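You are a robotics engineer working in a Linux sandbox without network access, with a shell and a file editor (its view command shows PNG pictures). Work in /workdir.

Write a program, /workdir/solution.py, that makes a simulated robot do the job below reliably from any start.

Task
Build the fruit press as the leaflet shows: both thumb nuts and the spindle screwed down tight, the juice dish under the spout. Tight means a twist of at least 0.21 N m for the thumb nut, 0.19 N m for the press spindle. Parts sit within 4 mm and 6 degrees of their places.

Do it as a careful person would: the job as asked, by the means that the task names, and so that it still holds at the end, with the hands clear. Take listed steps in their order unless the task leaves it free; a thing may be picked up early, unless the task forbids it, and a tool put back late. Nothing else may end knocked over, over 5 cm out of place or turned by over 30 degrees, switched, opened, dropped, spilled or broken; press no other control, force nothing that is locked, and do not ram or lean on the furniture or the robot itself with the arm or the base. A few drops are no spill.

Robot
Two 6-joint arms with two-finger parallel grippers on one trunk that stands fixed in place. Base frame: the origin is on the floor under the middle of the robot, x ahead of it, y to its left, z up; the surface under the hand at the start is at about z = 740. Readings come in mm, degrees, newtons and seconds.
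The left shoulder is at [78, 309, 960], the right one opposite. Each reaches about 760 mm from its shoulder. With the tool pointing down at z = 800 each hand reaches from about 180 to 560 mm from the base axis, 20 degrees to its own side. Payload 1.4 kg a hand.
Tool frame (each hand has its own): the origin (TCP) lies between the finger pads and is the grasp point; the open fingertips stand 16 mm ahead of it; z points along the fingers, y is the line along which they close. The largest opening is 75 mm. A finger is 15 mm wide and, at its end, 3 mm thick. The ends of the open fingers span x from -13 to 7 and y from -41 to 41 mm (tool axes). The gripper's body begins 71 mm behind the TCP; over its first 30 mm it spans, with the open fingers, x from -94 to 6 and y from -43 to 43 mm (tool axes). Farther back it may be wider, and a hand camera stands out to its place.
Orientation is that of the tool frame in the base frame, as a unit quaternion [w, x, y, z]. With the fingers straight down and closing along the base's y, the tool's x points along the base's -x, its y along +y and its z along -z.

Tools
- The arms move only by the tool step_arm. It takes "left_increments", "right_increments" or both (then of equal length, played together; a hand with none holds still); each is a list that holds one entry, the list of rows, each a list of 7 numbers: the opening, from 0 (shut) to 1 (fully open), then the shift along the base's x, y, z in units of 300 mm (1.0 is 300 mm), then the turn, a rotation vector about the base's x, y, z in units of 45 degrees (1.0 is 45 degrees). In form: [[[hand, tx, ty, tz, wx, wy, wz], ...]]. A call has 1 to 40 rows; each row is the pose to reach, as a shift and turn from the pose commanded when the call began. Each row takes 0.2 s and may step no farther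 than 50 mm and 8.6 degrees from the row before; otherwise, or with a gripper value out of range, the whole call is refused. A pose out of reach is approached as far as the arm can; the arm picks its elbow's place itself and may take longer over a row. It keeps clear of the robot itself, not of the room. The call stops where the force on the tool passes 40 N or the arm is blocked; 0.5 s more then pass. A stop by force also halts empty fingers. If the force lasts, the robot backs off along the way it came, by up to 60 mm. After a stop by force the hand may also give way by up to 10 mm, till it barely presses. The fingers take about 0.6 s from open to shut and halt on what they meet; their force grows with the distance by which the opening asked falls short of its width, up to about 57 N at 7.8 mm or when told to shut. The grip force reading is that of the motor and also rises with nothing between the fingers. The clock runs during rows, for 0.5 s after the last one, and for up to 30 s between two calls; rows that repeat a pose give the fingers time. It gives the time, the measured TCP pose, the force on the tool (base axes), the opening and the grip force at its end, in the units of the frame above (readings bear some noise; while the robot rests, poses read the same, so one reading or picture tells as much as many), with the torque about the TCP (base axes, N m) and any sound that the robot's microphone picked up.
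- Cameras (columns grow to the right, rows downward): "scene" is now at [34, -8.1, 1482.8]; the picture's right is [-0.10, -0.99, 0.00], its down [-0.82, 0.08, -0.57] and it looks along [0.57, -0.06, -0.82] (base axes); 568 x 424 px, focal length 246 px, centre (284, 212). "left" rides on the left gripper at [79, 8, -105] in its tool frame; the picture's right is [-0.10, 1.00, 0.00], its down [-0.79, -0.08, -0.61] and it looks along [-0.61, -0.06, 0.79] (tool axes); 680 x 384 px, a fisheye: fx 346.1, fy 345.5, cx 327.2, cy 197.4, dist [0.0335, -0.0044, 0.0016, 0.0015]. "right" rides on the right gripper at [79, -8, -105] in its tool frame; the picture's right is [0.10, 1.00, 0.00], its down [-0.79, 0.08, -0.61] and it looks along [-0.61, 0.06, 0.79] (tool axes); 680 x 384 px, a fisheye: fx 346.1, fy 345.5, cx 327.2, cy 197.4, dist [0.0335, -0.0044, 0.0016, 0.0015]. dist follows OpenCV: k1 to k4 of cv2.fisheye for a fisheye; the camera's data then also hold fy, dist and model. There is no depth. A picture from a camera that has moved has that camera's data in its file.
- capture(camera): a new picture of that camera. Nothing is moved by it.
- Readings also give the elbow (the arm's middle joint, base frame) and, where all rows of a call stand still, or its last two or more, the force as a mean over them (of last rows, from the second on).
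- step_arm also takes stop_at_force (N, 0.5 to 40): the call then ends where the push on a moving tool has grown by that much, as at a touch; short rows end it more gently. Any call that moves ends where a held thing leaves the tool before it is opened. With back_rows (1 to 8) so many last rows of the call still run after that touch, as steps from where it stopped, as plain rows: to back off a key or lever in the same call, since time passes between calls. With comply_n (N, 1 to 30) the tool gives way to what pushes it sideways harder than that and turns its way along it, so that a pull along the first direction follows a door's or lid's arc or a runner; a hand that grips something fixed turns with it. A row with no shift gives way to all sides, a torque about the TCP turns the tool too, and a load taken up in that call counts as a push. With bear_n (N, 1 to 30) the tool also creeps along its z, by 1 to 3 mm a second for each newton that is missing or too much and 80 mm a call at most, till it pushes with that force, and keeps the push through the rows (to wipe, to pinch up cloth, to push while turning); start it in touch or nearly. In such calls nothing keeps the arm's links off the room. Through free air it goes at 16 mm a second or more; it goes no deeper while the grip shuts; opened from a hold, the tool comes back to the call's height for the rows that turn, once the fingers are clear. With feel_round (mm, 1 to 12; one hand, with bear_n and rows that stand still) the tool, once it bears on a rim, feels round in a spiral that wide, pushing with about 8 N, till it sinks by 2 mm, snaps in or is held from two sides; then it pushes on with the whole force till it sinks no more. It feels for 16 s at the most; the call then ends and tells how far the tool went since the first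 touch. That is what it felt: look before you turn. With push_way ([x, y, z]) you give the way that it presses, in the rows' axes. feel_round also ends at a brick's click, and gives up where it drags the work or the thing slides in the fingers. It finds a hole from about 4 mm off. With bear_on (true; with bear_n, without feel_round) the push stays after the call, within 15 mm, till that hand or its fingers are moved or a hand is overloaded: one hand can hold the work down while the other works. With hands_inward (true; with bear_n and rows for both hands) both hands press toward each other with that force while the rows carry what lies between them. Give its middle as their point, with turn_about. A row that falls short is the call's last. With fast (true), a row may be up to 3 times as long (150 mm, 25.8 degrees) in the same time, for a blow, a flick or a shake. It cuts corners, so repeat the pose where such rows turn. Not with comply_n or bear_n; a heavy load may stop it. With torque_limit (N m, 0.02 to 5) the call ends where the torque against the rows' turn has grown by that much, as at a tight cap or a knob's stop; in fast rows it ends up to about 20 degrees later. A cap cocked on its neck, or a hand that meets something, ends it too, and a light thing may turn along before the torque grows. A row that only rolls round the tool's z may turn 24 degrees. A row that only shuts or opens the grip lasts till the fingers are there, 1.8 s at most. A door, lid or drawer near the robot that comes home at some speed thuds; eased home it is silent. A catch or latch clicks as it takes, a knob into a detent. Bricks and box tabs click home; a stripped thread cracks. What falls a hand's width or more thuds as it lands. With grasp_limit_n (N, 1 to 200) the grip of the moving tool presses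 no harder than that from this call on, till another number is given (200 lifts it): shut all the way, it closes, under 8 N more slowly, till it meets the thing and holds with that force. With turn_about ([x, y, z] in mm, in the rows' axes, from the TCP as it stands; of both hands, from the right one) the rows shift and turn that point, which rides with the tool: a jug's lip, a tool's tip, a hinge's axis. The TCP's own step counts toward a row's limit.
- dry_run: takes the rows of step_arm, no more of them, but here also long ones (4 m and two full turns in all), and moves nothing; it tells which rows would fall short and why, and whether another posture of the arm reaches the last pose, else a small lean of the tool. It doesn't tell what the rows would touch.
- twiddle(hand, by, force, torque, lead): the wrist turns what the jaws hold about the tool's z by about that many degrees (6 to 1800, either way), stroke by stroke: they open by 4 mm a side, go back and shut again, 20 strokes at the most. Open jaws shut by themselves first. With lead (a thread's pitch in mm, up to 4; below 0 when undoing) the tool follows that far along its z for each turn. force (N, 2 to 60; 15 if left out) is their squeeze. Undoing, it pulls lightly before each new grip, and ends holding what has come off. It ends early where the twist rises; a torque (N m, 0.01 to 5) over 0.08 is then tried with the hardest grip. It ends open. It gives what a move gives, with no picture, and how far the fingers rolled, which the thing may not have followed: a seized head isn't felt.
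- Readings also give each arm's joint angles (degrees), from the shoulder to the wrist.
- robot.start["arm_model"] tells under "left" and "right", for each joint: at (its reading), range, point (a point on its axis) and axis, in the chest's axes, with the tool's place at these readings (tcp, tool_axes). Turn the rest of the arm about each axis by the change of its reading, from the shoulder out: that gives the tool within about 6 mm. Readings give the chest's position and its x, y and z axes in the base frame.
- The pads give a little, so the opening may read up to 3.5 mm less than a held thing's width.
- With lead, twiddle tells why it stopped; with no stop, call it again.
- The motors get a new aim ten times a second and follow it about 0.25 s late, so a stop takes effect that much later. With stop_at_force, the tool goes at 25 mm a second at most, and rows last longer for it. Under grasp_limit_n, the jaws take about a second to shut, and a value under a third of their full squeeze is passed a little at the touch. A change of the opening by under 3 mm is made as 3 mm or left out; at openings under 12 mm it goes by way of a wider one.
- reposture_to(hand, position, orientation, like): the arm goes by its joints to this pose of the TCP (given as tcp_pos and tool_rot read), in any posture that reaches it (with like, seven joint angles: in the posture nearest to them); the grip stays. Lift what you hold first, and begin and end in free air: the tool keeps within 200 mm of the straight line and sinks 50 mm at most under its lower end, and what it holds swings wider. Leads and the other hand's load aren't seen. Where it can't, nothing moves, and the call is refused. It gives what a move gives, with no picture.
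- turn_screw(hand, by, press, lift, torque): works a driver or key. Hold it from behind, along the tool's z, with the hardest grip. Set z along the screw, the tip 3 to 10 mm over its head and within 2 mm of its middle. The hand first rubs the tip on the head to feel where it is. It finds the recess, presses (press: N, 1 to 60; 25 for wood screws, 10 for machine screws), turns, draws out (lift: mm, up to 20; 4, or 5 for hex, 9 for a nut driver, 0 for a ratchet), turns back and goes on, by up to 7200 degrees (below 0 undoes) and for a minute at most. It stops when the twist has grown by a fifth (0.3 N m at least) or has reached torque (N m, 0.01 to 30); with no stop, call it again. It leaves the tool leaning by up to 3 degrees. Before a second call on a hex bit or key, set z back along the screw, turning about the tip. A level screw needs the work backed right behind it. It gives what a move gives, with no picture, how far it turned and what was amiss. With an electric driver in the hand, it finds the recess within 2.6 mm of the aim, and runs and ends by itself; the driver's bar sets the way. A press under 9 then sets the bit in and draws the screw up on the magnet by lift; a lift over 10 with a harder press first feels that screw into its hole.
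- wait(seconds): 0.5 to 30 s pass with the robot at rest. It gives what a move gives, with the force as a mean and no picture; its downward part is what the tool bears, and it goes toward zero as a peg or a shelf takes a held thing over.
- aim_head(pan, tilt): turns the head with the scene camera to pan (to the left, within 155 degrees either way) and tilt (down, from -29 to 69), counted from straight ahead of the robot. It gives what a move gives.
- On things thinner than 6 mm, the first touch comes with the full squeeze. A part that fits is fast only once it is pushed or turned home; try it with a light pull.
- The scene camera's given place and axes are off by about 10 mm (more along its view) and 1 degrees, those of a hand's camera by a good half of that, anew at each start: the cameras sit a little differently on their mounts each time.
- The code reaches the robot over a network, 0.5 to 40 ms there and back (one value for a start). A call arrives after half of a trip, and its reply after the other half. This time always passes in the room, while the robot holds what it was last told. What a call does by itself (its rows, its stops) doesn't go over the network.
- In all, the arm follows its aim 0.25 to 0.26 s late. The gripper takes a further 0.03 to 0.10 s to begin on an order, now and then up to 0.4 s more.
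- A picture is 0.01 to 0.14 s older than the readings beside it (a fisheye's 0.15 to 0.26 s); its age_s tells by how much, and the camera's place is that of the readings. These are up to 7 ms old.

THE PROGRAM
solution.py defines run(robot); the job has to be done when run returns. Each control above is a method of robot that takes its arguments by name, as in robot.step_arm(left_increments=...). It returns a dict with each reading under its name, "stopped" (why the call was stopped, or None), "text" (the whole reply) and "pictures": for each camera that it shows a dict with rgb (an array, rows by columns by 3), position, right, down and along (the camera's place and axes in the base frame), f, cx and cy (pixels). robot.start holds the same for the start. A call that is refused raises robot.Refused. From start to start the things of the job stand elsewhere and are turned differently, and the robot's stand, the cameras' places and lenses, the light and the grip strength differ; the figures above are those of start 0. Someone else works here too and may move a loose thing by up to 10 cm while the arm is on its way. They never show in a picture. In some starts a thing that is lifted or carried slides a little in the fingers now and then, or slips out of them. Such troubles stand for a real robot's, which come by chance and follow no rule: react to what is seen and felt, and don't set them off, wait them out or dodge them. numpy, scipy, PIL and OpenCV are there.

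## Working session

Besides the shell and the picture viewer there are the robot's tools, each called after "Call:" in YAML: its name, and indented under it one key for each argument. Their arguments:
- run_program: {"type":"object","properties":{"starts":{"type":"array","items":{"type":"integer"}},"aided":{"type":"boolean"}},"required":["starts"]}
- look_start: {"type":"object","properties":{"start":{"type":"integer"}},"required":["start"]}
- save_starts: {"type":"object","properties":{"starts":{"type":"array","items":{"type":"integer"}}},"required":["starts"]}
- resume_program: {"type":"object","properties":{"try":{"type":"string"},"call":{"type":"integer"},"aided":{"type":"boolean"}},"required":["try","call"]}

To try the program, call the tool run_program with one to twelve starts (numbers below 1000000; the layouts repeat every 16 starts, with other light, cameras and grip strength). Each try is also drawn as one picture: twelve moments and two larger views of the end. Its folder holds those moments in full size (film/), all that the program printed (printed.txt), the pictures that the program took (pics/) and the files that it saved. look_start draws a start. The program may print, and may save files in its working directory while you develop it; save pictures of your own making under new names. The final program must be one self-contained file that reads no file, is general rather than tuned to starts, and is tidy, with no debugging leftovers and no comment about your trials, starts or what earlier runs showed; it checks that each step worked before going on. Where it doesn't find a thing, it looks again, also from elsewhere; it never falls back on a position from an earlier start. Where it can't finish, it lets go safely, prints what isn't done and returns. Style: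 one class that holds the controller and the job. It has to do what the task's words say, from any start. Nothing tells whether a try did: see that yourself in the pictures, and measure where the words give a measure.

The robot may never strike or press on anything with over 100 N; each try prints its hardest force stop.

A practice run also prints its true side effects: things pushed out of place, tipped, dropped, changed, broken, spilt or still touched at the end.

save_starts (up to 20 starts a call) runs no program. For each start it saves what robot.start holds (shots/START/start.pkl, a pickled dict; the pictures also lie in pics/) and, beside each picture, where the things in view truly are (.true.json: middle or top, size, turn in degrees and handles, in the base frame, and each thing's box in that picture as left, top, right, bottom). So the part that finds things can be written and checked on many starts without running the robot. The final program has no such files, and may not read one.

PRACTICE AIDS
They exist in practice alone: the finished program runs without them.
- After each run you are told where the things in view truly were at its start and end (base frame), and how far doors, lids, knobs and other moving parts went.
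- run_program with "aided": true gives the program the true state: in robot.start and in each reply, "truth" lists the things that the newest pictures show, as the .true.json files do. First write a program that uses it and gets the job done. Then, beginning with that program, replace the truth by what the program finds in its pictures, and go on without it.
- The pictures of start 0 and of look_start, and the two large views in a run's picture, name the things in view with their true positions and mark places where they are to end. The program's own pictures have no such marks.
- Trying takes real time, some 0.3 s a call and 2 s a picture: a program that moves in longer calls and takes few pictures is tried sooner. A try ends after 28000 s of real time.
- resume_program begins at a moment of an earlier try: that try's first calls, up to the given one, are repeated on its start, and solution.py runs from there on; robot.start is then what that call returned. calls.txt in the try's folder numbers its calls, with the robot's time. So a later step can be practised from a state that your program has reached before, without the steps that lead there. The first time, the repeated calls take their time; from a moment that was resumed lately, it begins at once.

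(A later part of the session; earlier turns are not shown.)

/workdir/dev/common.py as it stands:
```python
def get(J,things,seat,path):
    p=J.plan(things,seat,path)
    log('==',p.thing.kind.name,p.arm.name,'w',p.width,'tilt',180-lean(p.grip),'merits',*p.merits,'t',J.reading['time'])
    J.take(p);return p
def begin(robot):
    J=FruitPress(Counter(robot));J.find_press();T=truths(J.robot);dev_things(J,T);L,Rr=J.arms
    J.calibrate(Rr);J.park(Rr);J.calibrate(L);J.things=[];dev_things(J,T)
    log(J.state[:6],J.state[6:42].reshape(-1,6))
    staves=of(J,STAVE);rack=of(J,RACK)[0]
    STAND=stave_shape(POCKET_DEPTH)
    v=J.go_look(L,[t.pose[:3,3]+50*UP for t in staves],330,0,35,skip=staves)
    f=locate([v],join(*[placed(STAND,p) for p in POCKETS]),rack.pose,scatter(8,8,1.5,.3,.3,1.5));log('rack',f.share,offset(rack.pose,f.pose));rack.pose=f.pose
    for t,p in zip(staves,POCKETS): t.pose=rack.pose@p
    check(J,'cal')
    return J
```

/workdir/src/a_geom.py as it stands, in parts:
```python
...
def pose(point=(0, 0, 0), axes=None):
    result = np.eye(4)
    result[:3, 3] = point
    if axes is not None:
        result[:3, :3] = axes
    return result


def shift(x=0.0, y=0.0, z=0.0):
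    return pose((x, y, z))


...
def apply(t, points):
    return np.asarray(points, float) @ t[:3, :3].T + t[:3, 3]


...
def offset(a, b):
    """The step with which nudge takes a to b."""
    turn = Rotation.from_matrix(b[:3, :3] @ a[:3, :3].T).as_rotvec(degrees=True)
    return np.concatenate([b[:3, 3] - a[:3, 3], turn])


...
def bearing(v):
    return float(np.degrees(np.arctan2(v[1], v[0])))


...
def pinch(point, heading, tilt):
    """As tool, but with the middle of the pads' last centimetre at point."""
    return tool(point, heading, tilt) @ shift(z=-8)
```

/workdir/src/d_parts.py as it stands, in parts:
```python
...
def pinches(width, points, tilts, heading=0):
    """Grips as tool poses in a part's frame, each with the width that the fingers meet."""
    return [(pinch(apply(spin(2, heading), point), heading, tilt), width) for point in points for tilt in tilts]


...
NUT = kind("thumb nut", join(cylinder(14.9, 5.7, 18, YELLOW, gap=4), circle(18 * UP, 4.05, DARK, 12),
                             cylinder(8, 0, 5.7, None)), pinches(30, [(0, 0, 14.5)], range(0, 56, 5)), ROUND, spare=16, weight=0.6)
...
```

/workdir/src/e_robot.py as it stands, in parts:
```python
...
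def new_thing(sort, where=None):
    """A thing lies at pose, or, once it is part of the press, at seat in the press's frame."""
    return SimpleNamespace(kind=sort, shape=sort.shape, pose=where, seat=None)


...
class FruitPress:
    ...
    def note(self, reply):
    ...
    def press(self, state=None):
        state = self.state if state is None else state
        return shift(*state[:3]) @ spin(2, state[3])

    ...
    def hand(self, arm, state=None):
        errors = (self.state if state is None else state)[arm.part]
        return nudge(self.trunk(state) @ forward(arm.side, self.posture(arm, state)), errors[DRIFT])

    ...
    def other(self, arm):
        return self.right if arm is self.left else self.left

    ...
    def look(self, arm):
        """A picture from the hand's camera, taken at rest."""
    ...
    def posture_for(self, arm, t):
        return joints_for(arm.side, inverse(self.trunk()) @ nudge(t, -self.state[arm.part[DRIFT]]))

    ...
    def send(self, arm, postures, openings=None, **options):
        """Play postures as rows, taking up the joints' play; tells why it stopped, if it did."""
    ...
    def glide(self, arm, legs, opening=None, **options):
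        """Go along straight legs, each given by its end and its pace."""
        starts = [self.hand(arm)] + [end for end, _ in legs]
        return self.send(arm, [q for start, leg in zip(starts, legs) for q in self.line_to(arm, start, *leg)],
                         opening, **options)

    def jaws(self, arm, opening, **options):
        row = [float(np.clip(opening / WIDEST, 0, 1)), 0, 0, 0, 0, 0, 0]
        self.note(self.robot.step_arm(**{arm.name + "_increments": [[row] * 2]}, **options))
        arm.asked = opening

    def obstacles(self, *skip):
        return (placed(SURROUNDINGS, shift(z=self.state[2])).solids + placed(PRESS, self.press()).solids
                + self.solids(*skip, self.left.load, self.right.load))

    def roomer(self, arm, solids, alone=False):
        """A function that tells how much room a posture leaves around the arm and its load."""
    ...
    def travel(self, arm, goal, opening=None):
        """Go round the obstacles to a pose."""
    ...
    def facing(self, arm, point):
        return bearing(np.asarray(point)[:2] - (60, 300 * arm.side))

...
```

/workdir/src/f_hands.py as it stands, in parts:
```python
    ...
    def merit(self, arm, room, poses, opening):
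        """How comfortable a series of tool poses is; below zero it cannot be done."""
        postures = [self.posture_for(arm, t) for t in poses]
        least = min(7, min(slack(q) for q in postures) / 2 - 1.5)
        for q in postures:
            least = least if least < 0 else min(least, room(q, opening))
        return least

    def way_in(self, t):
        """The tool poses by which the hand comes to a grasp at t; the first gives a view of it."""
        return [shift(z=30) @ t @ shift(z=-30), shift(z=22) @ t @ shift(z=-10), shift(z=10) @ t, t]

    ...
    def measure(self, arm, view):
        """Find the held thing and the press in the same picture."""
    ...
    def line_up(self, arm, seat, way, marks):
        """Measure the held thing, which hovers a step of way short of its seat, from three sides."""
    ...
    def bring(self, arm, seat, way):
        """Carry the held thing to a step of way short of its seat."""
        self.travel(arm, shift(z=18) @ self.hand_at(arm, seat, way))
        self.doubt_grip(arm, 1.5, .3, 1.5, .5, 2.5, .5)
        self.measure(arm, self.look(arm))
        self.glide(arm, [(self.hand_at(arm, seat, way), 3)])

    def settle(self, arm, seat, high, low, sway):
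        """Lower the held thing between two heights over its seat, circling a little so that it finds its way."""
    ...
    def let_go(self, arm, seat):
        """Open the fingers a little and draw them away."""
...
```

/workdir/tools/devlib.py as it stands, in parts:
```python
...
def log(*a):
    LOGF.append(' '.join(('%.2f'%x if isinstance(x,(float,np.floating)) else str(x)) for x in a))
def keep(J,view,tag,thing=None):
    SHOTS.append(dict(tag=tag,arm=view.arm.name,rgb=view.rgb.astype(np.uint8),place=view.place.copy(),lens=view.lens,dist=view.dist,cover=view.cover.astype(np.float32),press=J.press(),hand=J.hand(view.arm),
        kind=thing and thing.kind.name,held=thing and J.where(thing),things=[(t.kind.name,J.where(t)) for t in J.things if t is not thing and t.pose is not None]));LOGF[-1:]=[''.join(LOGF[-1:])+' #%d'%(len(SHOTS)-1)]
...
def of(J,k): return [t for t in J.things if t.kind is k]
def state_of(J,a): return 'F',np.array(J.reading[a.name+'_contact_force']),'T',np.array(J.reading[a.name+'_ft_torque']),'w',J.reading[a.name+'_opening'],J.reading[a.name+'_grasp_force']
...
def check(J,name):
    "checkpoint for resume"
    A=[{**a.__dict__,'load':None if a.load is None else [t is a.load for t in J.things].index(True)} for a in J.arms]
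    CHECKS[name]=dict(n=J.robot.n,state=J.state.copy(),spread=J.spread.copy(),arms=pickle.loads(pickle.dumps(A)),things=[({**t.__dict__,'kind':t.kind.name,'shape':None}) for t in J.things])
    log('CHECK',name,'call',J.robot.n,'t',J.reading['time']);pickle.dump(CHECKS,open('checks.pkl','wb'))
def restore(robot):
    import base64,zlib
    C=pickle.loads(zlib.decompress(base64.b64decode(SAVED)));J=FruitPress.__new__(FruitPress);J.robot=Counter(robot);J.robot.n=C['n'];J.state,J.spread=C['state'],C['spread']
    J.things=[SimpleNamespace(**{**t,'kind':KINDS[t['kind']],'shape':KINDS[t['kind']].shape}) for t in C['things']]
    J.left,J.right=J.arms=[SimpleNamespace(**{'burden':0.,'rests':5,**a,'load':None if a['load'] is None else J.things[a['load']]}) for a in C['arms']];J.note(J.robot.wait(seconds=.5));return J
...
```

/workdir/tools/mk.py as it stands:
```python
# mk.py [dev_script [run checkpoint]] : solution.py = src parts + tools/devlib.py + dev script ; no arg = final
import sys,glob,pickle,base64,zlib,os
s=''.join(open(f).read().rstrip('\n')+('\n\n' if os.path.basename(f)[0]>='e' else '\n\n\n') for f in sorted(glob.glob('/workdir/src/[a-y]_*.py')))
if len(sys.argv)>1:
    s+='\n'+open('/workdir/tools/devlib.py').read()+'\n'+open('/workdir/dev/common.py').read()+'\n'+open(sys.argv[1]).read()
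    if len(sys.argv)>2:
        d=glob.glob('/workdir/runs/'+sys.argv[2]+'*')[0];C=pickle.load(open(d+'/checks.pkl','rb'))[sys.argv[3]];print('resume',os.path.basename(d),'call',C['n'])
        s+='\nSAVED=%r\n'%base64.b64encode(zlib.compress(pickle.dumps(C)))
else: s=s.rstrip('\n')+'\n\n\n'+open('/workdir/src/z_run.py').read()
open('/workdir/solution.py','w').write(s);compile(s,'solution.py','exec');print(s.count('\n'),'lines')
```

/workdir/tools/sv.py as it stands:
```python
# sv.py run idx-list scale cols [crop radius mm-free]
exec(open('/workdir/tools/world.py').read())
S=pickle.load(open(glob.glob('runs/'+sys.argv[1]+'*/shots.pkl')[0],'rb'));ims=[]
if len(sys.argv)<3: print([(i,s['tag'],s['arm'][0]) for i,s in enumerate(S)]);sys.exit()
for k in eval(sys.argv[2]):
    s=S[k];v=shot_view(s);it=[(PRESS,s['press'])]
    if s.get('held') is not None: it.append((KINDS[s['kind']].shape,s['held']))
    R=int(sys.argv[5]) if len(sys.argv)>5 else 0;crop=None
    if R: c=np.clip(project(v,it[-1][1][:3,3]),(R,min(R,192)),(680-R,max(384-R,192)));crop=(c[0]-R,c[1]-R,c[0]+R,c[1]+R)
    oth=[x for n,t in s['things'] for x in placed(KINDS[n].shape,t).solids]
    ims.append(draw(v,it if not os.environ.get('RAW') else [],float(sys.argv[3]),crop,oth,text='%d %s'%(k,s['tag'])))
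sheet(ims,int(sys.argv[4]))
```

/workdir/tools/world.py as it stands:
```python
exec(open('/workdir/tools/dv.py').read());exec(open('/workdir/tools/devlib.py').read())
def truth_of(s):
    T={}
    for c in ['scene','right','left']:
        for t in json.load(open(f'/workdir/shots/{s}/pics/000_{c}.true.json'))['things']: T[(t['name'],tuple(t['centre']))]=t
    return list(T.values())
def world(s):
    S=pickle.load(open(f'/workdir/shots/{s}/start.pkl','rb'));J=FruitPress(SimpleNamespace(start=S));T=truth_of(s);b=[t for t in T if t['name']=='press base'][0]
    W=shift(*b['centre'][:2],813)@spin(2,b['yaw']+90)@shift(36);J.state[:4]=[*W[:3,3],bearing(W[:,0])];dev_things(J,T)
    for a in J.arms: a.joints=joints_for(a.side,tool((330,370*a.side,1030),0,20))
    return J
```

```bash
cd /workdir && grep -v "^ see" runs/027*/out.txt | cut -c1-220 | tail -42
```

```text
== hoop left w 13.50 tilt 0.00 merits 7 1.72 t 516.90
sight hoop True 1.00 [ 3.39 -1.83 -1.77 -0.17  0.37 -0.  ] #0
at grasp [ 0.63  0.91  0.1   0.01 -0.12 -0.  ]
shut [ 1.25  0.48 -0.1   0.1  -0.    0.14] F [1.5 0.3 4.3] T [ 0.14  0.06 -0.02] w 11.50 31.80
lifted F [ 1.6 -1.  -4. ] T [0.05 0.07 0.  ] w 11.20 29.80
CHECK hoopheld call 282 t 536.40
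lined up [ 6.88 -6.14 17.9  -1.5  -1.64  0.11]
settled None [ 0.05 -0.82  7.65 -0.69 -0.19  0.17] F [ 0.5 -1.  -0.9] T [ 0.08  0.1  -0.01] w 11.20 29.30
hoop [-0.7  1.4 68. ] t0
inspect 0.83 144 [-0.81  0.09 -0.21 -0.17  0.37 -0.  ] #5 #6
CHECK hoop call 300 t 567.40
== pressing plate right w 29 tilt 30.00 merits 7 7 t 567.40
sight pressing plate True 0.79 [ 1.3  -4.6  -1.43 -0.13 -0.43  0.09] #7
at grasp [ 0.54  2.13  2.85 -0.24 -0.12  0.01]
shut [ 0.13  2.16  1.33 -0.25 -0.26  0.01] F [ 1.   0.2 -0.2] T [0.01 0.09 0.03] w 27.10 32.40
lifted F [ 1.  -0.4 -2.1] T [-0.01 -0.02  0.02] w 27.10 32.30
CHECK plateheld call 307 t 585.10
lined up [ 0.12  0.09 83.46  0.15 -0.24 -0.07]
settled None [ 1.97  0.16 68.25  0.12 -0.47 -0.13] F [-0.8  0.8 -0.5] T [0.02 0.01 0.  ] w 27.10 32.30
down None [ 2.63  0.11  0.99  0.24 -0.7  -0.11] F [-0.4  0.8  0.8] T [-0.03  0.02 -0.06] w 27.10 31.60
plate [ 0.4  2.3 45. ] t0
inspect 0.65 70 [ 2.07  1.37 -0.18 -0.27 -0.21 -0.09] #12 #13
CHECK plate call 327 t 618.40
== cross beam right w 36 tilt 20.00 merits 5.40 6.91 t 618.40
sight cross beam True 0.89 [-0.58 -3.69 -0.31  0.11 -0.11 -0.3 ] #14
at grasp [-0.35 -0.62  1.07 -0.23  0.15  0.01]
shut [-0.09 -0.14  0.97 -0.05  0.09  0.08] F [-0.1  0.   1.4] T [0.09 0.1  0.02] w 35.10 54.80
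lifted F [-0.7  0.  -7.4] T [-0.09  0.    0.02] w 35.10 55.00
CHECK beamheld call 333 t 635.80
lined up [-0.09  2.   34.36  0.21  0.52 -0.01]
settled None [ 0.22  0.4  21.56  0.11 -0.08  0.02] F [-0.1 -0.7 -5.5] T [-0.02  0.03 -0.02] w 35.10 55.10
down None [ 0.58  0.18  0.67  0.13 -0.22  0.16] F [ 0.6 -0.3 -3.7] T [-0.06  0.05 -0.01] w 35.10 54.70
beam [  0.3   1.3 100. ] t0
inspect 0.72 133 [ 0.6  -0.24  0.1   0.34  0.91 -0.25] #19 #20
CHECK beam call 352 t 670.40
real 144
```

```bash
cd /workdir && ls runs/003*/pics runs/004*/pics | head -70; ls view; cat tools/mont.py tools/dv.py
```

```text
runs/003_start0/pics:
000_left.json
000_left.png
000_right.json
000_right.png
000_scene.json
000_scene.png
003_right.json
003_right.png
005_right.json
005_right.png
008_right.json
008_right.png
011_right.json
011_right.png
013_right.json
013_right.png
016_right.json
016_right.png
021_right.json
021_right.png
023_right.json
023_right.png
025_right.json
025_right.png
027_right.json
027_right.png
031_left.json
031_left.png
033_left.json
033_left.png
036_left.json
036_left.png
038_left.json
038_left.png
040_scene.json
040_scene.png

runs/004_start0/pics:
000_left.json
000_left.png
000_right.json
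000_right.png
000_scene.json
000_scene.png
004_right.json
004_right.png
007_right.json
007_right.png
009_right.json
009_right.png
011_right.json
011_right.png
013_right.json
013_right.png
019_right.json
019_right.png
023_right.json
023_right.png
027_right.json
027_right.png
032_left.json
032_left.png
034_left.json
034_left.png
037_left.json
037_left.png
040_left.json
040_left.png
043_left.json
a.png
b.png
cal0.pkl
cal11.pkl
cal3.pkl
cal4.pkl
fing.pkl
fit0.pkl
fit1.pkl
fit2.pkl
kin4.pkl
rights.png
scenes0.png
scenes1.png
import sys,cv2,numpy as np
# mont.py out cols scale [rot] files...
out,cols,sc=sys.argv[1],int(sys.argv[2]),float(sys.argv[3]);fs=sys.argv[4:]
rot=fs[0]=='rot'
if rot: fs=fs[1:]
ims=[]
for f in fs:
    im=cv2.imread(f)
    if rot and 'scene' not in f: im=im[::-1,::-1]
    im=cv2.resize(im,None,fx=sc,fy=sc,interpolation=cv2.INTER_CUBIC if sc>1 else cv2.INTER_AREA)
    cv2.putText(im,f.split('/')[-1][:-4],(4,14),0,.5,(0,255,255),1);ims.append(im)
H=max(i.shape[0] for i in ims);W=max(i.shape[1] for i in ims)
ims=[cv2.copyMakeBorder(i,0,H-i.shape[0],0,W-i.shape[1],0) for i in ims]
while len(ims)%cols: ims.append(ims[0]*0)
cv2.imwrite(out,np.vstack([np.hstack(ims[i:i+cols]) for i in range(0,len(ims),cols)]))
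# dev utilities on top of src/
import pickle,json,time,sys,glob,os
for _f in sorted(['x']): exec(compile(''.join(open(f).read()+'\n' for f in sorted(glob.glob('/workdir/src/[a-y]_*.py'))),'src','exec'))
np.set_printoptions(precision=2,suppress=True,linewidth=170)
def given(c):
    R=np.array([c['right'],c['down'],c['along']],float).T;u,_,v=np.linalg.svd(R);return pose(c['position'],u@v)
def tcp(r,h): q=r[h+'_tool_rot'];return pose(r[h+'_tcp_pos'],Rotation.from_quat([*q[1:],q[0]]).as_matrix())
def draw(view,items,sc=2,crop=None,others=(),text=''):
    im=cv2.resize(np.clip(view.rgb,0,255).astype(np.uint8)[:,:,::-1],None,fx=sc,fy=sc,interpolation=cv2.INTER_CUBIC).copy()
    for k,(th,t) in enumerate(items):
        m=match_edges(view,th,t,others,3)
        if m is None: continue
        miss,merit,st=nearest_peaks(m,np.zeros(len(m.index)),1)
        for u,e,s_ in zip(m.pixels,miss,st):
            c=(0,255,255) if abs(e)<1.2 and s_>.3 else (255,0,255)
            cv2.circle(im,tuple(((u+.5)*sc*16-8).round().astype(int).tolist()),int(9*max(1,sc/2)),c,-1,cv2.LINE_AA,4)
    if crop is not None: x0,y0,x1,y1=[int(v*sc) for v in crop];im=im[max(y0,0):y1,max(x0,0):x1]
    if view.dist is not None: im=im[::-1,::-1].copy()
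    cv2.putText(im,text,(4,14),0,.5,(255,0,0),1)
    return im
def sheet(ims,cols,out='view/a.png'):
    H=max(i.shape[0] for i in ims);W=max(i.shape[1] for i in ims)
    ims=[cv2.copyMakeBorder(i,0,H-i.shape[0],0,W-i.shape[1],0) for i in ims]
    while len(ims)%cols: ims.append(ims[0]*0)
    cv2.imwrite(out,np.vstack([np.hstack(ims[i:i+cols]) for i in range(0,len(ims),cols)]))
def shot_view(s):
    v=make_view(dict(rgb=s['rgb'],f=s['lens'][0],fy=s['lens'][1],cx=s['lens'][2],cy=s['lens'][3],dist=s['dist']),s['place']);v.cover=s['cover'].astype(float);return v
```

```bash
cd /workdir && python tools/mont.py view/a.png 5 0.4 rot runs/003_start0/pics/0{03,05,08,11,13,16,21,23,25,27}_right.png runs/003_start0/pics/0{31,33,36,38}_left.png runs/004_start0/pics/0{04,07,09,11,13,19,23,27}_right.png  runs/004_start0/pics/0{32,34,37}_left.png
```

```text
(no output)
```

View /workdir/view/a.png

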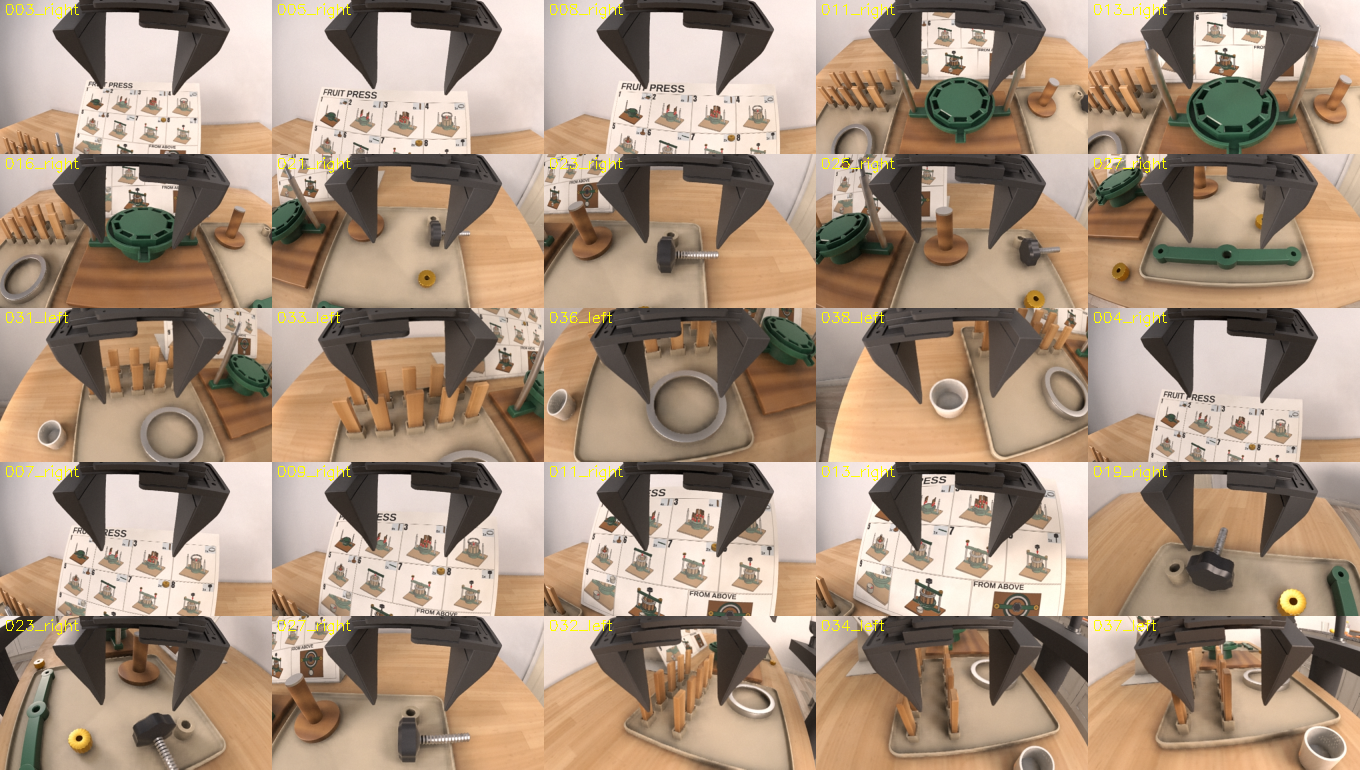

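```bash
cd /workdir && python - <<'E'
import cv2,numpy as np
a=cv2.imread('runs/004_start0/pics/013_right.png')[::-1,::-1]
b=cv2.imread('runs/004_start0/pics/027_right.png')[::-1,::-1]
A=cv2.resize(a[170:384,130:610],None,fx=2.6,fy=2.6,interpolation=cv2.INTER_CUBIC)
cv2.imwrite('view/a.png',A)
E
ls runs/008*/ runs/009*/ | head -30; ls start0/pics
```

```text
runs/008_start4/:
calls.txt
film
film.png
out.txt
pics
printed.txt
shots.pkl
solution.py

runs/009_start10/:
calls.txt
film
film.png
out.txt
pics
printed.txt
shots.pkl
solution.py

runs/009_start2/:
calls.txt
film
film.png
out.txt
pics
printed.txt
shots.pkl
solution.py

000_left.json
000_left.png
000_right.json
000_right.png
000_scene.json
000_scene.png
```

View /workdir/view/a.png

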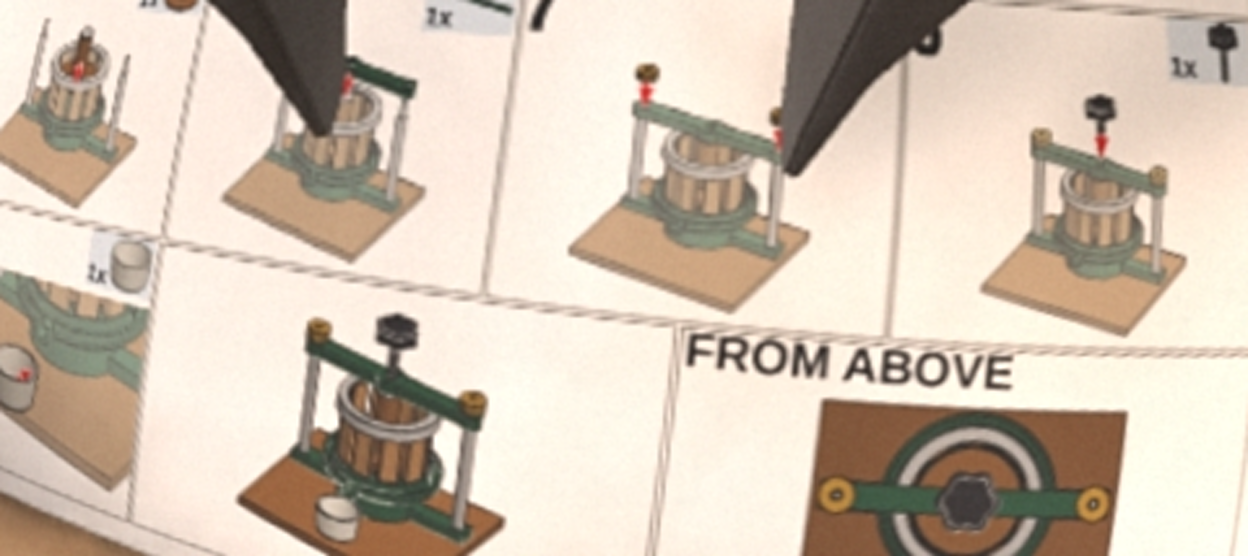

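View /workdir/start0/pics/000_scene.png

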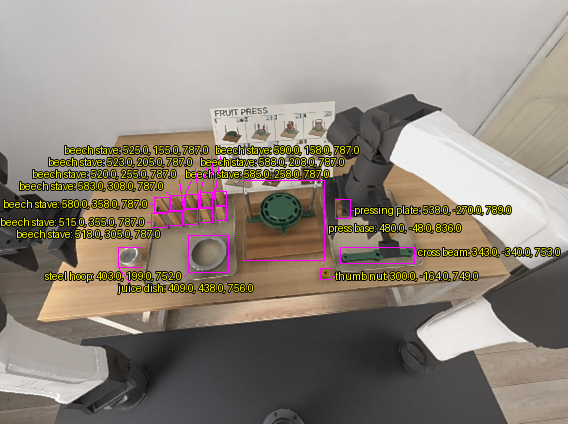

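```bash
cd /workdir && cat >> dev/common.py <<'E'
def add_right_things(J,nut2,spin_mid,spin_yaw):
    n=of(J,NUT)[0];S=n.pose[:3,3]-(395,-308,745)
    J.things.append(new_thing(NUT,shift(nut2[0]+S[0],nut2[1]+S[1],n.pose[2,3])))
def reads(J,a): return 'hand',offset(J.press(),J.hand(a))[:3],'q',a.joints,*state_of(J,a)
def tru(J,names,cam):
    T=J.robot.capture(camera=cam).get('truth');T=(T['things'] if isinstance(T,dict) else T) or []
    return [t for t in T if t['name'].split()[-1] in names]
E
cat > dev/n1.py <<'E'
@guarded
def run(robot):
    J=restore(robot);n=of(J,NUT)[0];add_right_things(J,(363,-510),None,None)
    NUT.grips=pinches(30,[(0,0,14.5)],[0])
    p=get(J,[n],shift(0,-105,107.8),[(0,0,20),(0,0,8)]);a=p.arm;check(J,'nutheld')
    J.bring(a,p.seat,(0,0,18));J.line_up(a,p.seat,(0,0,18),[(0,0,0),(0,0,10),(0,0,-8)]);check(J,'nuthover')
    J.settle(a,p.seat,18,4,0.9);log(tru(J,['nut'],'left'));check(J,'nutdown')
    v=J.look(J.other(a));J.measure(a,v)
    for k in range(3):
        r=J.note(J.robot.twiddle(hand=a.name,by=180,force=15,lead=1.25));log(r['text'][:300]);log(*reads(J,a));log(tru(J,['nut'],'left'));keep(J,J.look(J.other(a)),'tw')
E
python tools/mk.py dev/n1.py 027 beam
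```

```text
resume 027_start4 call 352
1296 lines
```

Call:
resume_program:
  try: "027_start4"
  call: 352
  aided: true

```text
start 4: the program ran to its end; ended at 871 s after 32 calls; force stops 0; side effects: none; picture: runs/028_start4/film.png
truly, at the start (base frame, mm): press base middle [407.0, -89.0, 836.0], turned -84.0 degrees; beech stave middle [520.0, 319.0, 787.0], turned -89.0 degrees; beech stave middle [521.0, 269.0, 787.0], turned -89.0 degrees; beech stave middle [522.0, 219.0, 787.0], turned -89.0 degrees; beech stave middle [523.0, 169.0, 787.0], turned -89.0 degrees; beech stave middle [524.0, 119.0, 787.0], turned -89.0 degrees; beech stave middle [455.0, 318.0, 787.0], turned -89.0 degrees; beech stave middle [456.0, 268.0, 787.0], turned -89.0 degrees; beech stave middle [457.0, 218.0, 787.0], turned -89.0 degrees; beech stave middle [458.0, 168.0, 787.0], turned -89.0 degrees; beech stave middle [459.0, 118.0, 787.0], turned -89.0 degrees; steel hoop middle [338.0, 165.0, 752.0], turned -89.0 degrees; pressing plate middle [488.0, -320.0, 789.0], turned -90.0 degrees; cross beam middle [293.0, -390.0, 753.0], turned -90.0 degrees; juice dish middle [345.0, 283.0, 761.0], turned 44.0 degrees; thumb nut middle [395.0, -308.0, 754.0], turned 92.0 degrees
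truly, at the end (base frame, mm): press base middle [407.0, -89.0, 836.0], turned -84.0 degrees; beech stave middle [392.0, -90.0, 842.0], turned 96.0 degrees; beech stave middle [405.0, -118.0, 842.0], turned -47.0 degrees; beech stave middle [479.0, -51.0, 842.0], turned -48.0 degrees; beech stave middle [491.0, -79.0, 842.0], turned -84.0 degrees; beech stave middle [485.0, -109.0, 842.0], turned -120.0 degrees; beech stave middle [399.0, -60.0, 843.0], turned 60.0 degrees; beech stave middle [421.0, -40.0, 842.0], turned -156.0 degrees; beech stave middle [432.0, -134.0, 842.0], turned -10.0 degrees; beech stave middle [452.0, -36.0, 842.0], turned -10.0 degrees; beech stave middle [462.0, -130.0, 842.0], turned -156.0 degrees; steel hoop middle [441.0, -84.0, 881.0], turned -69.0 degrees; pressing plate middle [442.0, -83.0, 858.0], turned -84.0 degrees; cross beam middle [442.0, -84.0, 913.0], turned -84.0 degrees; juice dish middle [345.0, 283.0, 761.0], turned 44.0 degrees; thumb nut middle [453.0, -189.0, 937.0], turned 114.0 degrees
```

```bash
cd /workdir && cut -c1-420 runs/028*/out.txt | grep -v "^left_\|^right_\|^time"; python tools/sv.py 028 "[2,3,5,6,7,8]" 2 3 110
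```

```text
== thumb nut right w 30 tilt 0.00 merits 7 3.79 t 672.10
sight thumb nut True 0.67 [ 1.25 -0.75 -0.75  0.05  0.03  0.09] #0
at grasp [ 0.52  0.45  1.15  0.16 -0.25  0.03]
shut [-0.19  0.56  0.41  0.17 -0.18  0.03] F [-0.9  0.2  0.9] T [-0.02  0.04 -0.02] w 28.60 31.60
lifted F [-1.1 -1.3 -2. ] T [ 0.04 -0.04  0.03] w 28.60 31.50
CHECK nutheld call 359 t 691.60
 see right True 0.72 99 True 0.88 30 grip [-1.5  -0.51  2.57 -0.24 -0.31  0.02] sd [0.56 0.67 0.92] #1
 see left False 0.96 25 False 0.88 15 grip [-1.5  -0.51  2.57 -0.24 -0.31  0.02] sd [0.59 0.69 0.92] #2
 see left True 0.88 36 True 0.69 24 grip [-1.6  -0.41  2.76 -0.34 -0.47 -0.  ] sd [0.51 0.55 0.58] #3
 see right True 0.74 100 True 0.90 27 grip [-1.64 -0.43  2.8  -0.4  -0.44  0.  ] sd [0.42 0.46 0.52] #4
lined up [-2.23  0.59 15.41  0.17  0.79 -0.06]
CHECK nuthover call 368 t 712.00
settled None [ 0.13  0.01  6.25  0.06 -0.12 -0.13] F [0.2 0.8 0.9] T [-0.05  0.18  0.  ] w 28.60 32.00
[{'name': 'thumb nut', 'centre': [453.0, -189.0, 937.0], 'size': [30.0, 30.0, 18.0], 'yaw': -36.0, 'tilt': 0, 'foot_top_z': [928.0, 947.0]}, {'name': 'thumb nut', 'centre': [363.0, -510.0, 754.0], 'size': [30.0, 30.0, 18.0], 'yaw': -56.0, 'tilt': 0, 'foot_top_z': [745.0, 763.0]}]
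CHECK nutdown call 370 t 720.30
 see left True 0.84 31 True 0.71 25 grip [-1.6  -0.39  2.76 -0.48 -0.42 -0.  ] sd [0.44 0.45 0.5 ] #5
   [373 twiddle stopped=None] fingers rolled: 180.0 | strokes: 2
hand [ 13.67 -99.68 139.84] q [11.2  33.48 67.01 76.41 90.9  67.13] F [ 1.2 -0.4  1.3] T [-0.01  0.01  0.01] w 44.90 0.10
[{'name': 'thumb nut', 'centre': [453.0, -189.0, 937.0], 'size': [30.0, 30.0, 18.0], 'yaw': 143.0, 'tilt': 0, 'foot_top_z': [928.0, 946.0]}, {'name': 'thumb nut', 'centre': [363.0, -510.0, 754.0], 'size': [30.0, 30.0, 18.0], 'yaw': -56.0, 'tilt': 0, 'foot_top_z': [745.0, 763.0]}] #6
   [377 twiddle stopped=None] fingers rolled: 32.0 | strokes: 3
hand [  12.08 -103.23  123.75] q [ 10.51  22.93  86.65  66.38  90.45 117.42] F [-0.5 -0.5 -0.3] T [0.01 0.02 0.01] w 75.00 0.10
[{'name': 'thumb nut', 'centre': [453.0, -189.0, 937.0], 'size': [30.0, 30.0, 18.0], 'yaw': 113.0, 'tilt': 0, 'foot_top_z': [928.0, 946.0]}, {'name': 'thumb nut', 'centre': [363.0, -510.0, 754.0], 'size': [30.0, 30.0, 18.0], 'yaw': -56.0, 'tilt': 0, 'foot_top_z': [745.0, 763.0]}] #7
   [381 twiddle stopped=None] fingers rolled: 3.0 | strokes: 3
hand [  12.24 -103.64  112.56] q [ 10.46  22.98  89.18  63.49  90.55 117.52] F [0.9 0.3 0.7] T [ 0.    0.02 -0.04] w 75.00 0.00
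[{'name': 'thumb nut', 'centre': [453.0, -189.0, 937.0], 'size': [30.0, 30.0, 18.0], 'yaw': 114.0, 'tilt': 0, 'foot_top_z': [928.0, 946.0]}, {'name': 'thumb nut', 'centre': [363.0, -510.0, 754.0], 'size': [30.0, 30.0, 18.0], 'yaw': -56.0, 'tilt': 0, 'foot_top_z': [745.0, 763.0]}] #8
real 279
```

```bash
cd /workdir; tail -5 runs/028*/calls.txt | cut -c1-250; ls -la view/a.png
```

```text
380 791.9 s capture
381 870.2 s twiddle
382 870.2 s capture
383 870.6 s capture
384 870.9 s capture
-rw-r--r-- 1 agent agent 1380461 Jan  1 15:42 view/a.png
```

View /workdir/view/a.png

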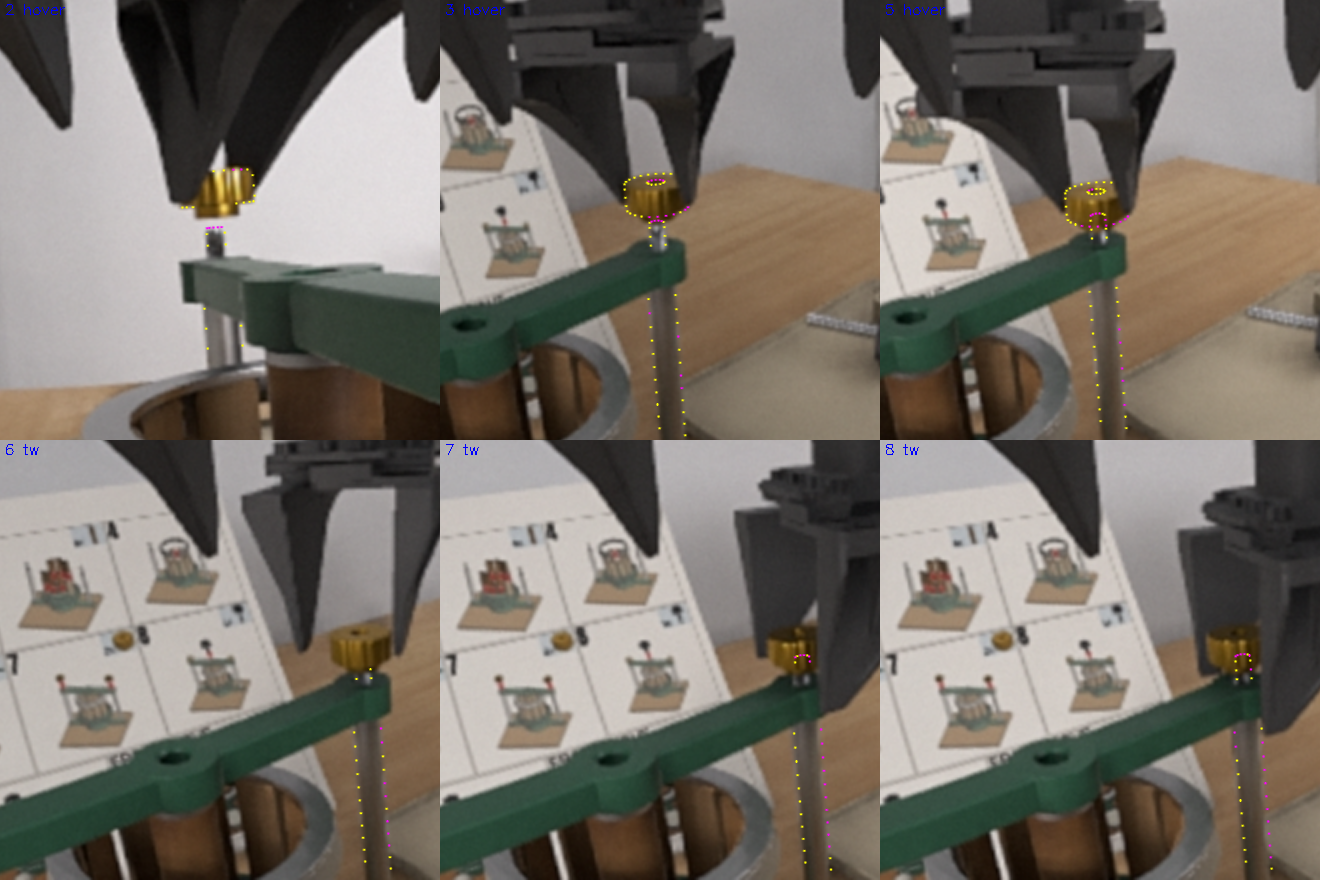

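```bash
cd /workdir && cat > src/g_screws.py <<'E'
    # -- screwing ---------------------------------------------------------------------------------
    def sweep(self, arm, thing, points, opening):
        """The tilt and the headings, clockwise, with which an arm can best turn a thing at these points."""
        room, best = self.roomer(arm, self.obstacles(thing), alone=True), SimpleNamespace(score=0, arm=arm)
        headings = self.facing(arm, points[0]) + np.arange(125, -126, -5)
        for tilt in range(0, 66, 5):
            free = [self.merit(arm, room, [pinch(p, heading, tilt) for p in points], opening) > 1 for heading in headings]
            for able, run in itertools.groupby(zip(free, headings), key=lambda pair: pair[0]):
                run = [heading for _, heading in run]
                score = able * (min(run[0] - run[-1], 130) - tilt + 30)
                if score > best.score and len(run) > 8:
                    best = SimpleNamespace(score=score, arm=arm, tilt=tilt, first=run[0], last=run[-1])
        return best

    def arc(self, sweep, point, first, last):
        headings = np.linspace(first, last, int(np.ceil(abs(last - first) / 7.5)) + 1)
        return [self.posture_for(sweep.arm, pinch(point, heading, sweep.tilt)) for heading in headings]

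    def twist(self, arm, point):
        """The torque with which the hand turns what it holds clockwise about the upright through point."""
        force, torque = (np.array(self.reading[arm.name + key]) for key in ("_contact_force", "_ft_torque"))
        return (torque + np.cross(self.hand(arm)[:3, 3] - point, force) / 1000)[2]
E
cat > dev/n2.py <<'E'
@guarded
def run(robot):
    J=restore(robot);a=J.right;n=a.load;seat=shift(0,-105,107.8)
    J.let_go(a,seat);log(tru(J,['nut'],'left')[0])
    P=lambda z:apply(J.press()@seat,(0,0,z))
    room=J.roomer(a,J.obstacles(n));sw=J.sweep(a,n,[P(20),P(14.5)],46);log(sw.tilt,sw.first,sw.last)
    sw.tilt=20;ok=[h for h in np.arange(160,-120,-5) if J.merit(a,room,[pinch(P(z),h,20) for z in (14.5,20)],46)>1];log(ok[0],ok[-1],len(ok));sw.first,sw.last=min(ok[0],ok[-1]+130),ok[-1]
    t=pinch(P(20),sw.first,sw.tilt);way=J.way_in(t);J.travel(a,way[0],46);J.glide(a,list(zip(way[1:],(6,4,2))),stop_at_force=18);z=20
    for k in range(24):
        J.jaws(a,0,grasp_limit_n=25);t0=J.twist(a,P(z));w=a.opening
        r=J.send(a,J.arc(sw,P(z),sw.first,sw.last),torque_limit=0.4)
        T=tru(J,['nut'],'left');T=[t for t in T if t['centre'][2]>900]
        log(k,r,'w',w,'tw',t0,J.twist(a,P(z)),'head',bearing(J.hand(a)[:3,1])-90,'pinch',apply(J.hand(a),(0,0,8))-P(z),*state_of(J,a),[(t['yaw'],t['centre'][2],t['foot_top_z']) for t in T])
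        if r: check(J,'tight');break
        z=max(z-.4,14.5);J.jaws(a,46);r=J.send(a,J.arc(sw,P(z),sw.last,sw.first));log('     back',r,apply(J.hand(a),(0,0,8))-P(z))
        if k==8: check(J,'k8')
    keep(J,J.look(J.left),'tight')
E
python tools/mk.py dev/n2.py 028 nutdown
```

```text
resume 028_start4 call 370
1326 lines
```

Call:
resume_program:
  try: "028_start4"
  call: 370
  aided: true

```text
start 4: the program ran to its end; ended at 1022 s after 128 calls; force stops 0; side effects: none; picture: runs/029_start4/film.png
truly, at the start (base frame, mm): press base middle [407.0, -89.0, 836.0], turned -84.0 degrees; beech stave middle [520.0, 319.0, 787.0], turned -89.0 degrees; beech stave middle [521.0, 269.0, 787.0], turned -89.0 degrees; beech stave middle [522.0, 219.0, 787.0], turned -89.0 degrees; beech stave middle [523.0, 169.0, 787.0], turned -89.0 degrees; beech stave middle [524.0, 119.0, 787.0], turned -89.0 degrees; beech stave middle [455.0, 318.0, 787.0], turned -89.0 degrees; beech stave middle [456.0, 268.0, 787.0], turned -89.0 degrees; beech stave middle [457.0, 218.0, 787.0], turned -89.0 degrees; beech stave middle [458.0, 168.0, 787.0], turned -89.0 degrees; beech stave middle [459.0, 118.0, 787.0], turned -89.0 degrees; steel hoop middle [338.0, 165.0, 752.0], turned -89.0 degrees; pressing plate middle [488.0, -320.0, 789.0], turned -90.0 degrees; cross beam middle [293.0, -390.0, 753.0], turned -90.0 degrees; juice dish middle [345.0, 283.0, 761.0], turned 44.0 degrees; thumb nut middle [395.0, -308.0, 754.0], turned 92.0 degrees
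truly, at the end (base frame, mm): press base middle [407.0, -89.0, 836.0], turned -84.0 degrees; beech stave middle [392.0, -90.0, 842.0], turned 96.0 degrees; beech stave middle [405.0, -118.0, 842.0], turned -47.0 degrees; beech stave middle [479.0, -51.0, 842.0], turned -48.0 degrees; beech stave middle [491.0, -79.0, 842.0], turned -84.0 degrees; beech stave middle [485.0, -109.0, 842.0], turned -120.0 degrees; beech stave middle [399.0, -60.0, 842.0], turned 60.0 degrees; beech stave middle [421.0, -40.0, 842.0], turned -156.0 degrees; beech stave middle [432.0, -134.0, 842.0], turned -10.0 degrees; beech stave middle [452.0, -36.0, 842.0], turned -10.0 degrees; beech stave middle [462.0, -130.0, 842.0], turned -156.0 degrees; steel hoop middle [441.0, -84.0, 880.0], turned -69.0 degrees; pressing plate middle [442.0, -83.0, 858.0], turned -84.0 degrees; cross beam middle [442.0, -85.0, 913.0], turned -84.0 degrees; juice dish middle [345.0, 283.0, 761.0], turned 44.0 degrees; thumb nut middle [453.0, -189.0, 930.0], turned -57.0 degrees
```

```bash
cd /workdir && cut -c1-260 runs/029*/out.txt
```

```text
{'name': 'thumb nut', 'centre': [453.0, -189.0, 937.0], 'size': [30.0, 30.0, 18.0], 'yaw': -36.0, 'tilt': 0, 'foot_top_z': [928.0, 946.0]}
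0 130.77 -99.23
115 -85 35
0 None w 28.90 tw 0.04 0.05 head -84.64 pinch [-0.58 -0.71 -1.16] F [-2.3 -0.7  0.1] T [-0.05  0.11  0.04] w 28.80 26.00 [(-164.0, 937.0, [928.0, 946.0])]
     back None [-0.06  0.14  1.64]
1 None w 29.20 tw 0.01 0.05 head -84.85 pinch [-0.36 -1.38  0.04] F [-3.8 -1.3  0.2] T [0.02 0.05 0.04] w 29.20 21.00 [(67.0, 937.0, [928.0, 946.0])]
     back None [-0.06 -0.01  1.33]
2 None w 28.90 tw -0.06 0.09 head -85.17 pinch [-0.67 -0.76 -0.48] F [0.7 0.4 0.8] T [0.04 0.06 0.09] w 28.90 21.00 [(-65.0, 936.0, [927.0, 945.0])]
     back None [-0.24  0.7   1.41]
3 None w 28.90 tw 0.03 0.04 head -85.28 pinch [-0.49 -0.82 -0.35] F [-2.5 -0.7  0.5] T [0.08 0.1  0.03] w 28.60 26.70 [(167.0, 936.0, [927.0, 945.0])]
     back None [-1.    0.5  -0.63]
4 None w 29.10 tw -0.01 0.04 head -84.95 pinch [-0.08 -0.98 -1.05] F [ 0.  -0.7 -0.1] T [0.05 0.   0.04] w 29.10 26.50 [(38.0, 935.0, [926.0, 944.0])]
     back None [-1.11 -0.06  0.48]
5 None w 29.10 tw -0.03 0.07 head -84.95 pinch [-1.16  0.54 -0.77] F [-2.1 -1.7  0.3] T [-0.03  0.17  0.06] w 29.10 21.40 [(-92.0, 935.0, [926.0, 944.0])]
     back None [-0.59  0.41  1.35]
6 None w 28.80 tw 0.00 0.00 head -85.28 pinch [-0.3  -1.06 -0.74] F [4.  0.5 0.3] T [ 0.06 -0.11  0.01] w 28.60 20.90 [(139.0, 934.0, [925.0, 943.0])]
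     back None [-1.08  1.15  0.64]
7 None w 29.10 tw 0.02 0.05 head -85.06 pinch [-0.77 -1.27 -0.72] F [ 1.7  0.5 -0.1] T [0.   0.27 0.05] w 29.10 26.60 [(9.0, 934.0, [925.0, 943.0])]
     back None [-0.39 -0.08  0.34]
8 None w 29.10 tw -0.06 0.10 head -85.34 pinch [-0.82 -1.08 -0.75] F [ 1.1  0.5 -0.4] T [ 0.   -0.13  0.1 ] w 29.10 20.70 [(-122.0, 933.0, [924.0, 942.0])]
     back None [-0.49  0.78  0.55]
CHECK k8 call 421 t 839.50
9 None w 28.60 tw -0.02 0.05 head -85.11 pinch [-0.01 -1.93 -0.27] F [2.5 1.2 0.7] T [-0.03 -0.05  0.05] w 28.60 21.80 [(109.0, 933.0, [924.0, 942.0])]
     back None [-1.08  0.4   1.03]
10 None w 29.10 tw 0.02 0.07 head -85.15 pinch [-0.42 -1.03 -0.31] F [-0.9  0.2 -0.6] T [ 0.03 -0.03  0.07] w 28.90 26.40 [(-20.0, 933.0, [924.0, 942.0])]
     back None [-0.28  0.57  0.13]
11 None w 29.20 tw -0.04 0.09 head -85.20 pinch [-0.71 -1.27 -1.84] F [-3.8 -1.9 -1. ] T [0.03 0.07 0.08] w 29.10 20.90 [(-150.0, 932.0, [923.0, 941.0])]
     back None [-1.58  0.51  1.23]
12 None w 28.60 tw 0.00 0.08 head -84.93 pinch [-0.77  0.12  0.81] F [2.7 0.1 1.3] T [0.01 0.   0.09] w 28.60 22.20 [(80.0, 932.0, [923.0, 941.0])]
     back None [-0.6   0.04 -0.15]
13 None w 28.90 tw 0.02 0.04 head -84.90 pinch [-0.28 -1.29 -0.81] F [-3.8 -1.4  0.6] T [-0.07  0.04  0.03] w 28.90 26.50 [(-48.0, 931.0, [922.0, 940.0])]
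     back None [-2.2   0.85  1.06]
14 None w 29.20 tw -0.03 -0.00 head -84.76 pinch [-0.38 -0.98  0.4 ] F [ 0.2 -0.3 -0.1] T [0.07 0.13 0.  ] w 29.20 20.60 [(-177.0, 931.0, [922.0, 940.0])]
     back None [-1.01  0.43  0.36]
15 None w 28.60 tw 0.03 0.09 head -84.96 pinch [-0.8  -0.47 -0.55] F [-2.5 -0.6 -0.5] T [-0.01  0.2   0.08] w 28.60 21.70 [(52.0, 930.0, [921.0, 939.0])]
     back None [-0.72  0.35  0.07]
16 None w 28.90 tw 0.01 0.35 head -83.52 pinch [-0.67 -1.38 -0.81] F [ 2.  -0.6 -0.5] T [ 0.   -0.03  0.35] w 29.10 26.30 [(-56.0, 930.0, [921.0, 939.0])]
     back None [-1.19  0.28  0.63]
17 None w 28.80 tw 0.04 0.28 head -83.74 pinch [-0.88 -2.07 -0.12] F [-3.6 -1.8 -0.4] T [-0.01  0.09  0.28] w 29.20 23.00 [(-56.0, 930.0, [921.0, 939.0])]
     back None [-1.61 -0.34 -0.16]
18 None w 28.80 tw 0.03 0.35 head -83.71 pinch [-0.51 -2.76 -0.96] F [-5.5 -2.8 -0.1] T [ 0.01 -0.06  0.35] w 29.20 23.40 [(-56.0, 930.0, [921.0, 939.0])]
     back None [-0.88  0.86  1.03]
19 None w 28.80 tw 0.04 0.30 head -83.53 pinch [-0.78 -1.91 -0.47] F [-4.7 -2.2 -0.4] T [0.02 0.03 0.29] w 29.20 23.60 [(-56.0, 930.0, [921.0, 939.0])]
     back None [-0.69  0.7   1.95]
20 None w 28.60 tw 0.02 0.23 head -83.31 pinch [-0.22 -0.2   1.54] F [6.1 2.8 2.6] T [-0.1   0.2   0.25] w 29.20 24.40 [(-57.0, 930.0, [921.0, 939.0])]
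     back None [-0.51 -0.19  0.76]
21 None w 28.80 tw -0.02 0.31 head -83.50 pinch [-0.68 -2.14 -0.43] F [-5.5 -2.8  0. ] T [ 0.02 -0.1   0.3 ] w 29.20 23.80 [(-57.0, 930.0, [921.0, 939.0])]
     back None [-0.5  -0.4   1.15]
22 None w 28.80 tw -0.02 0.32 head -83.71 pinch [-0.71 -2.57 -0.96] F [-4.5 -2.3 -0.2] T [-0.01  0.01  0.32] w 29.20 24.50 [(-57.0, 930.0, [921.0, 939.0])]
     back None [-0.8   0.5   0.16]
23 None w 28.80 tw 0.03 0.35 head -83.21 pinch [-0.84 -2.65 -0.05] F [-4.8 -3.1 -0.4] T [ 0.   -0.01  0.35] w 29.20 23.80 [(-57.0, 930.0, [921.0, 939.0])]
     back None [-0.8   0.03  0.75] #0
real 486
```

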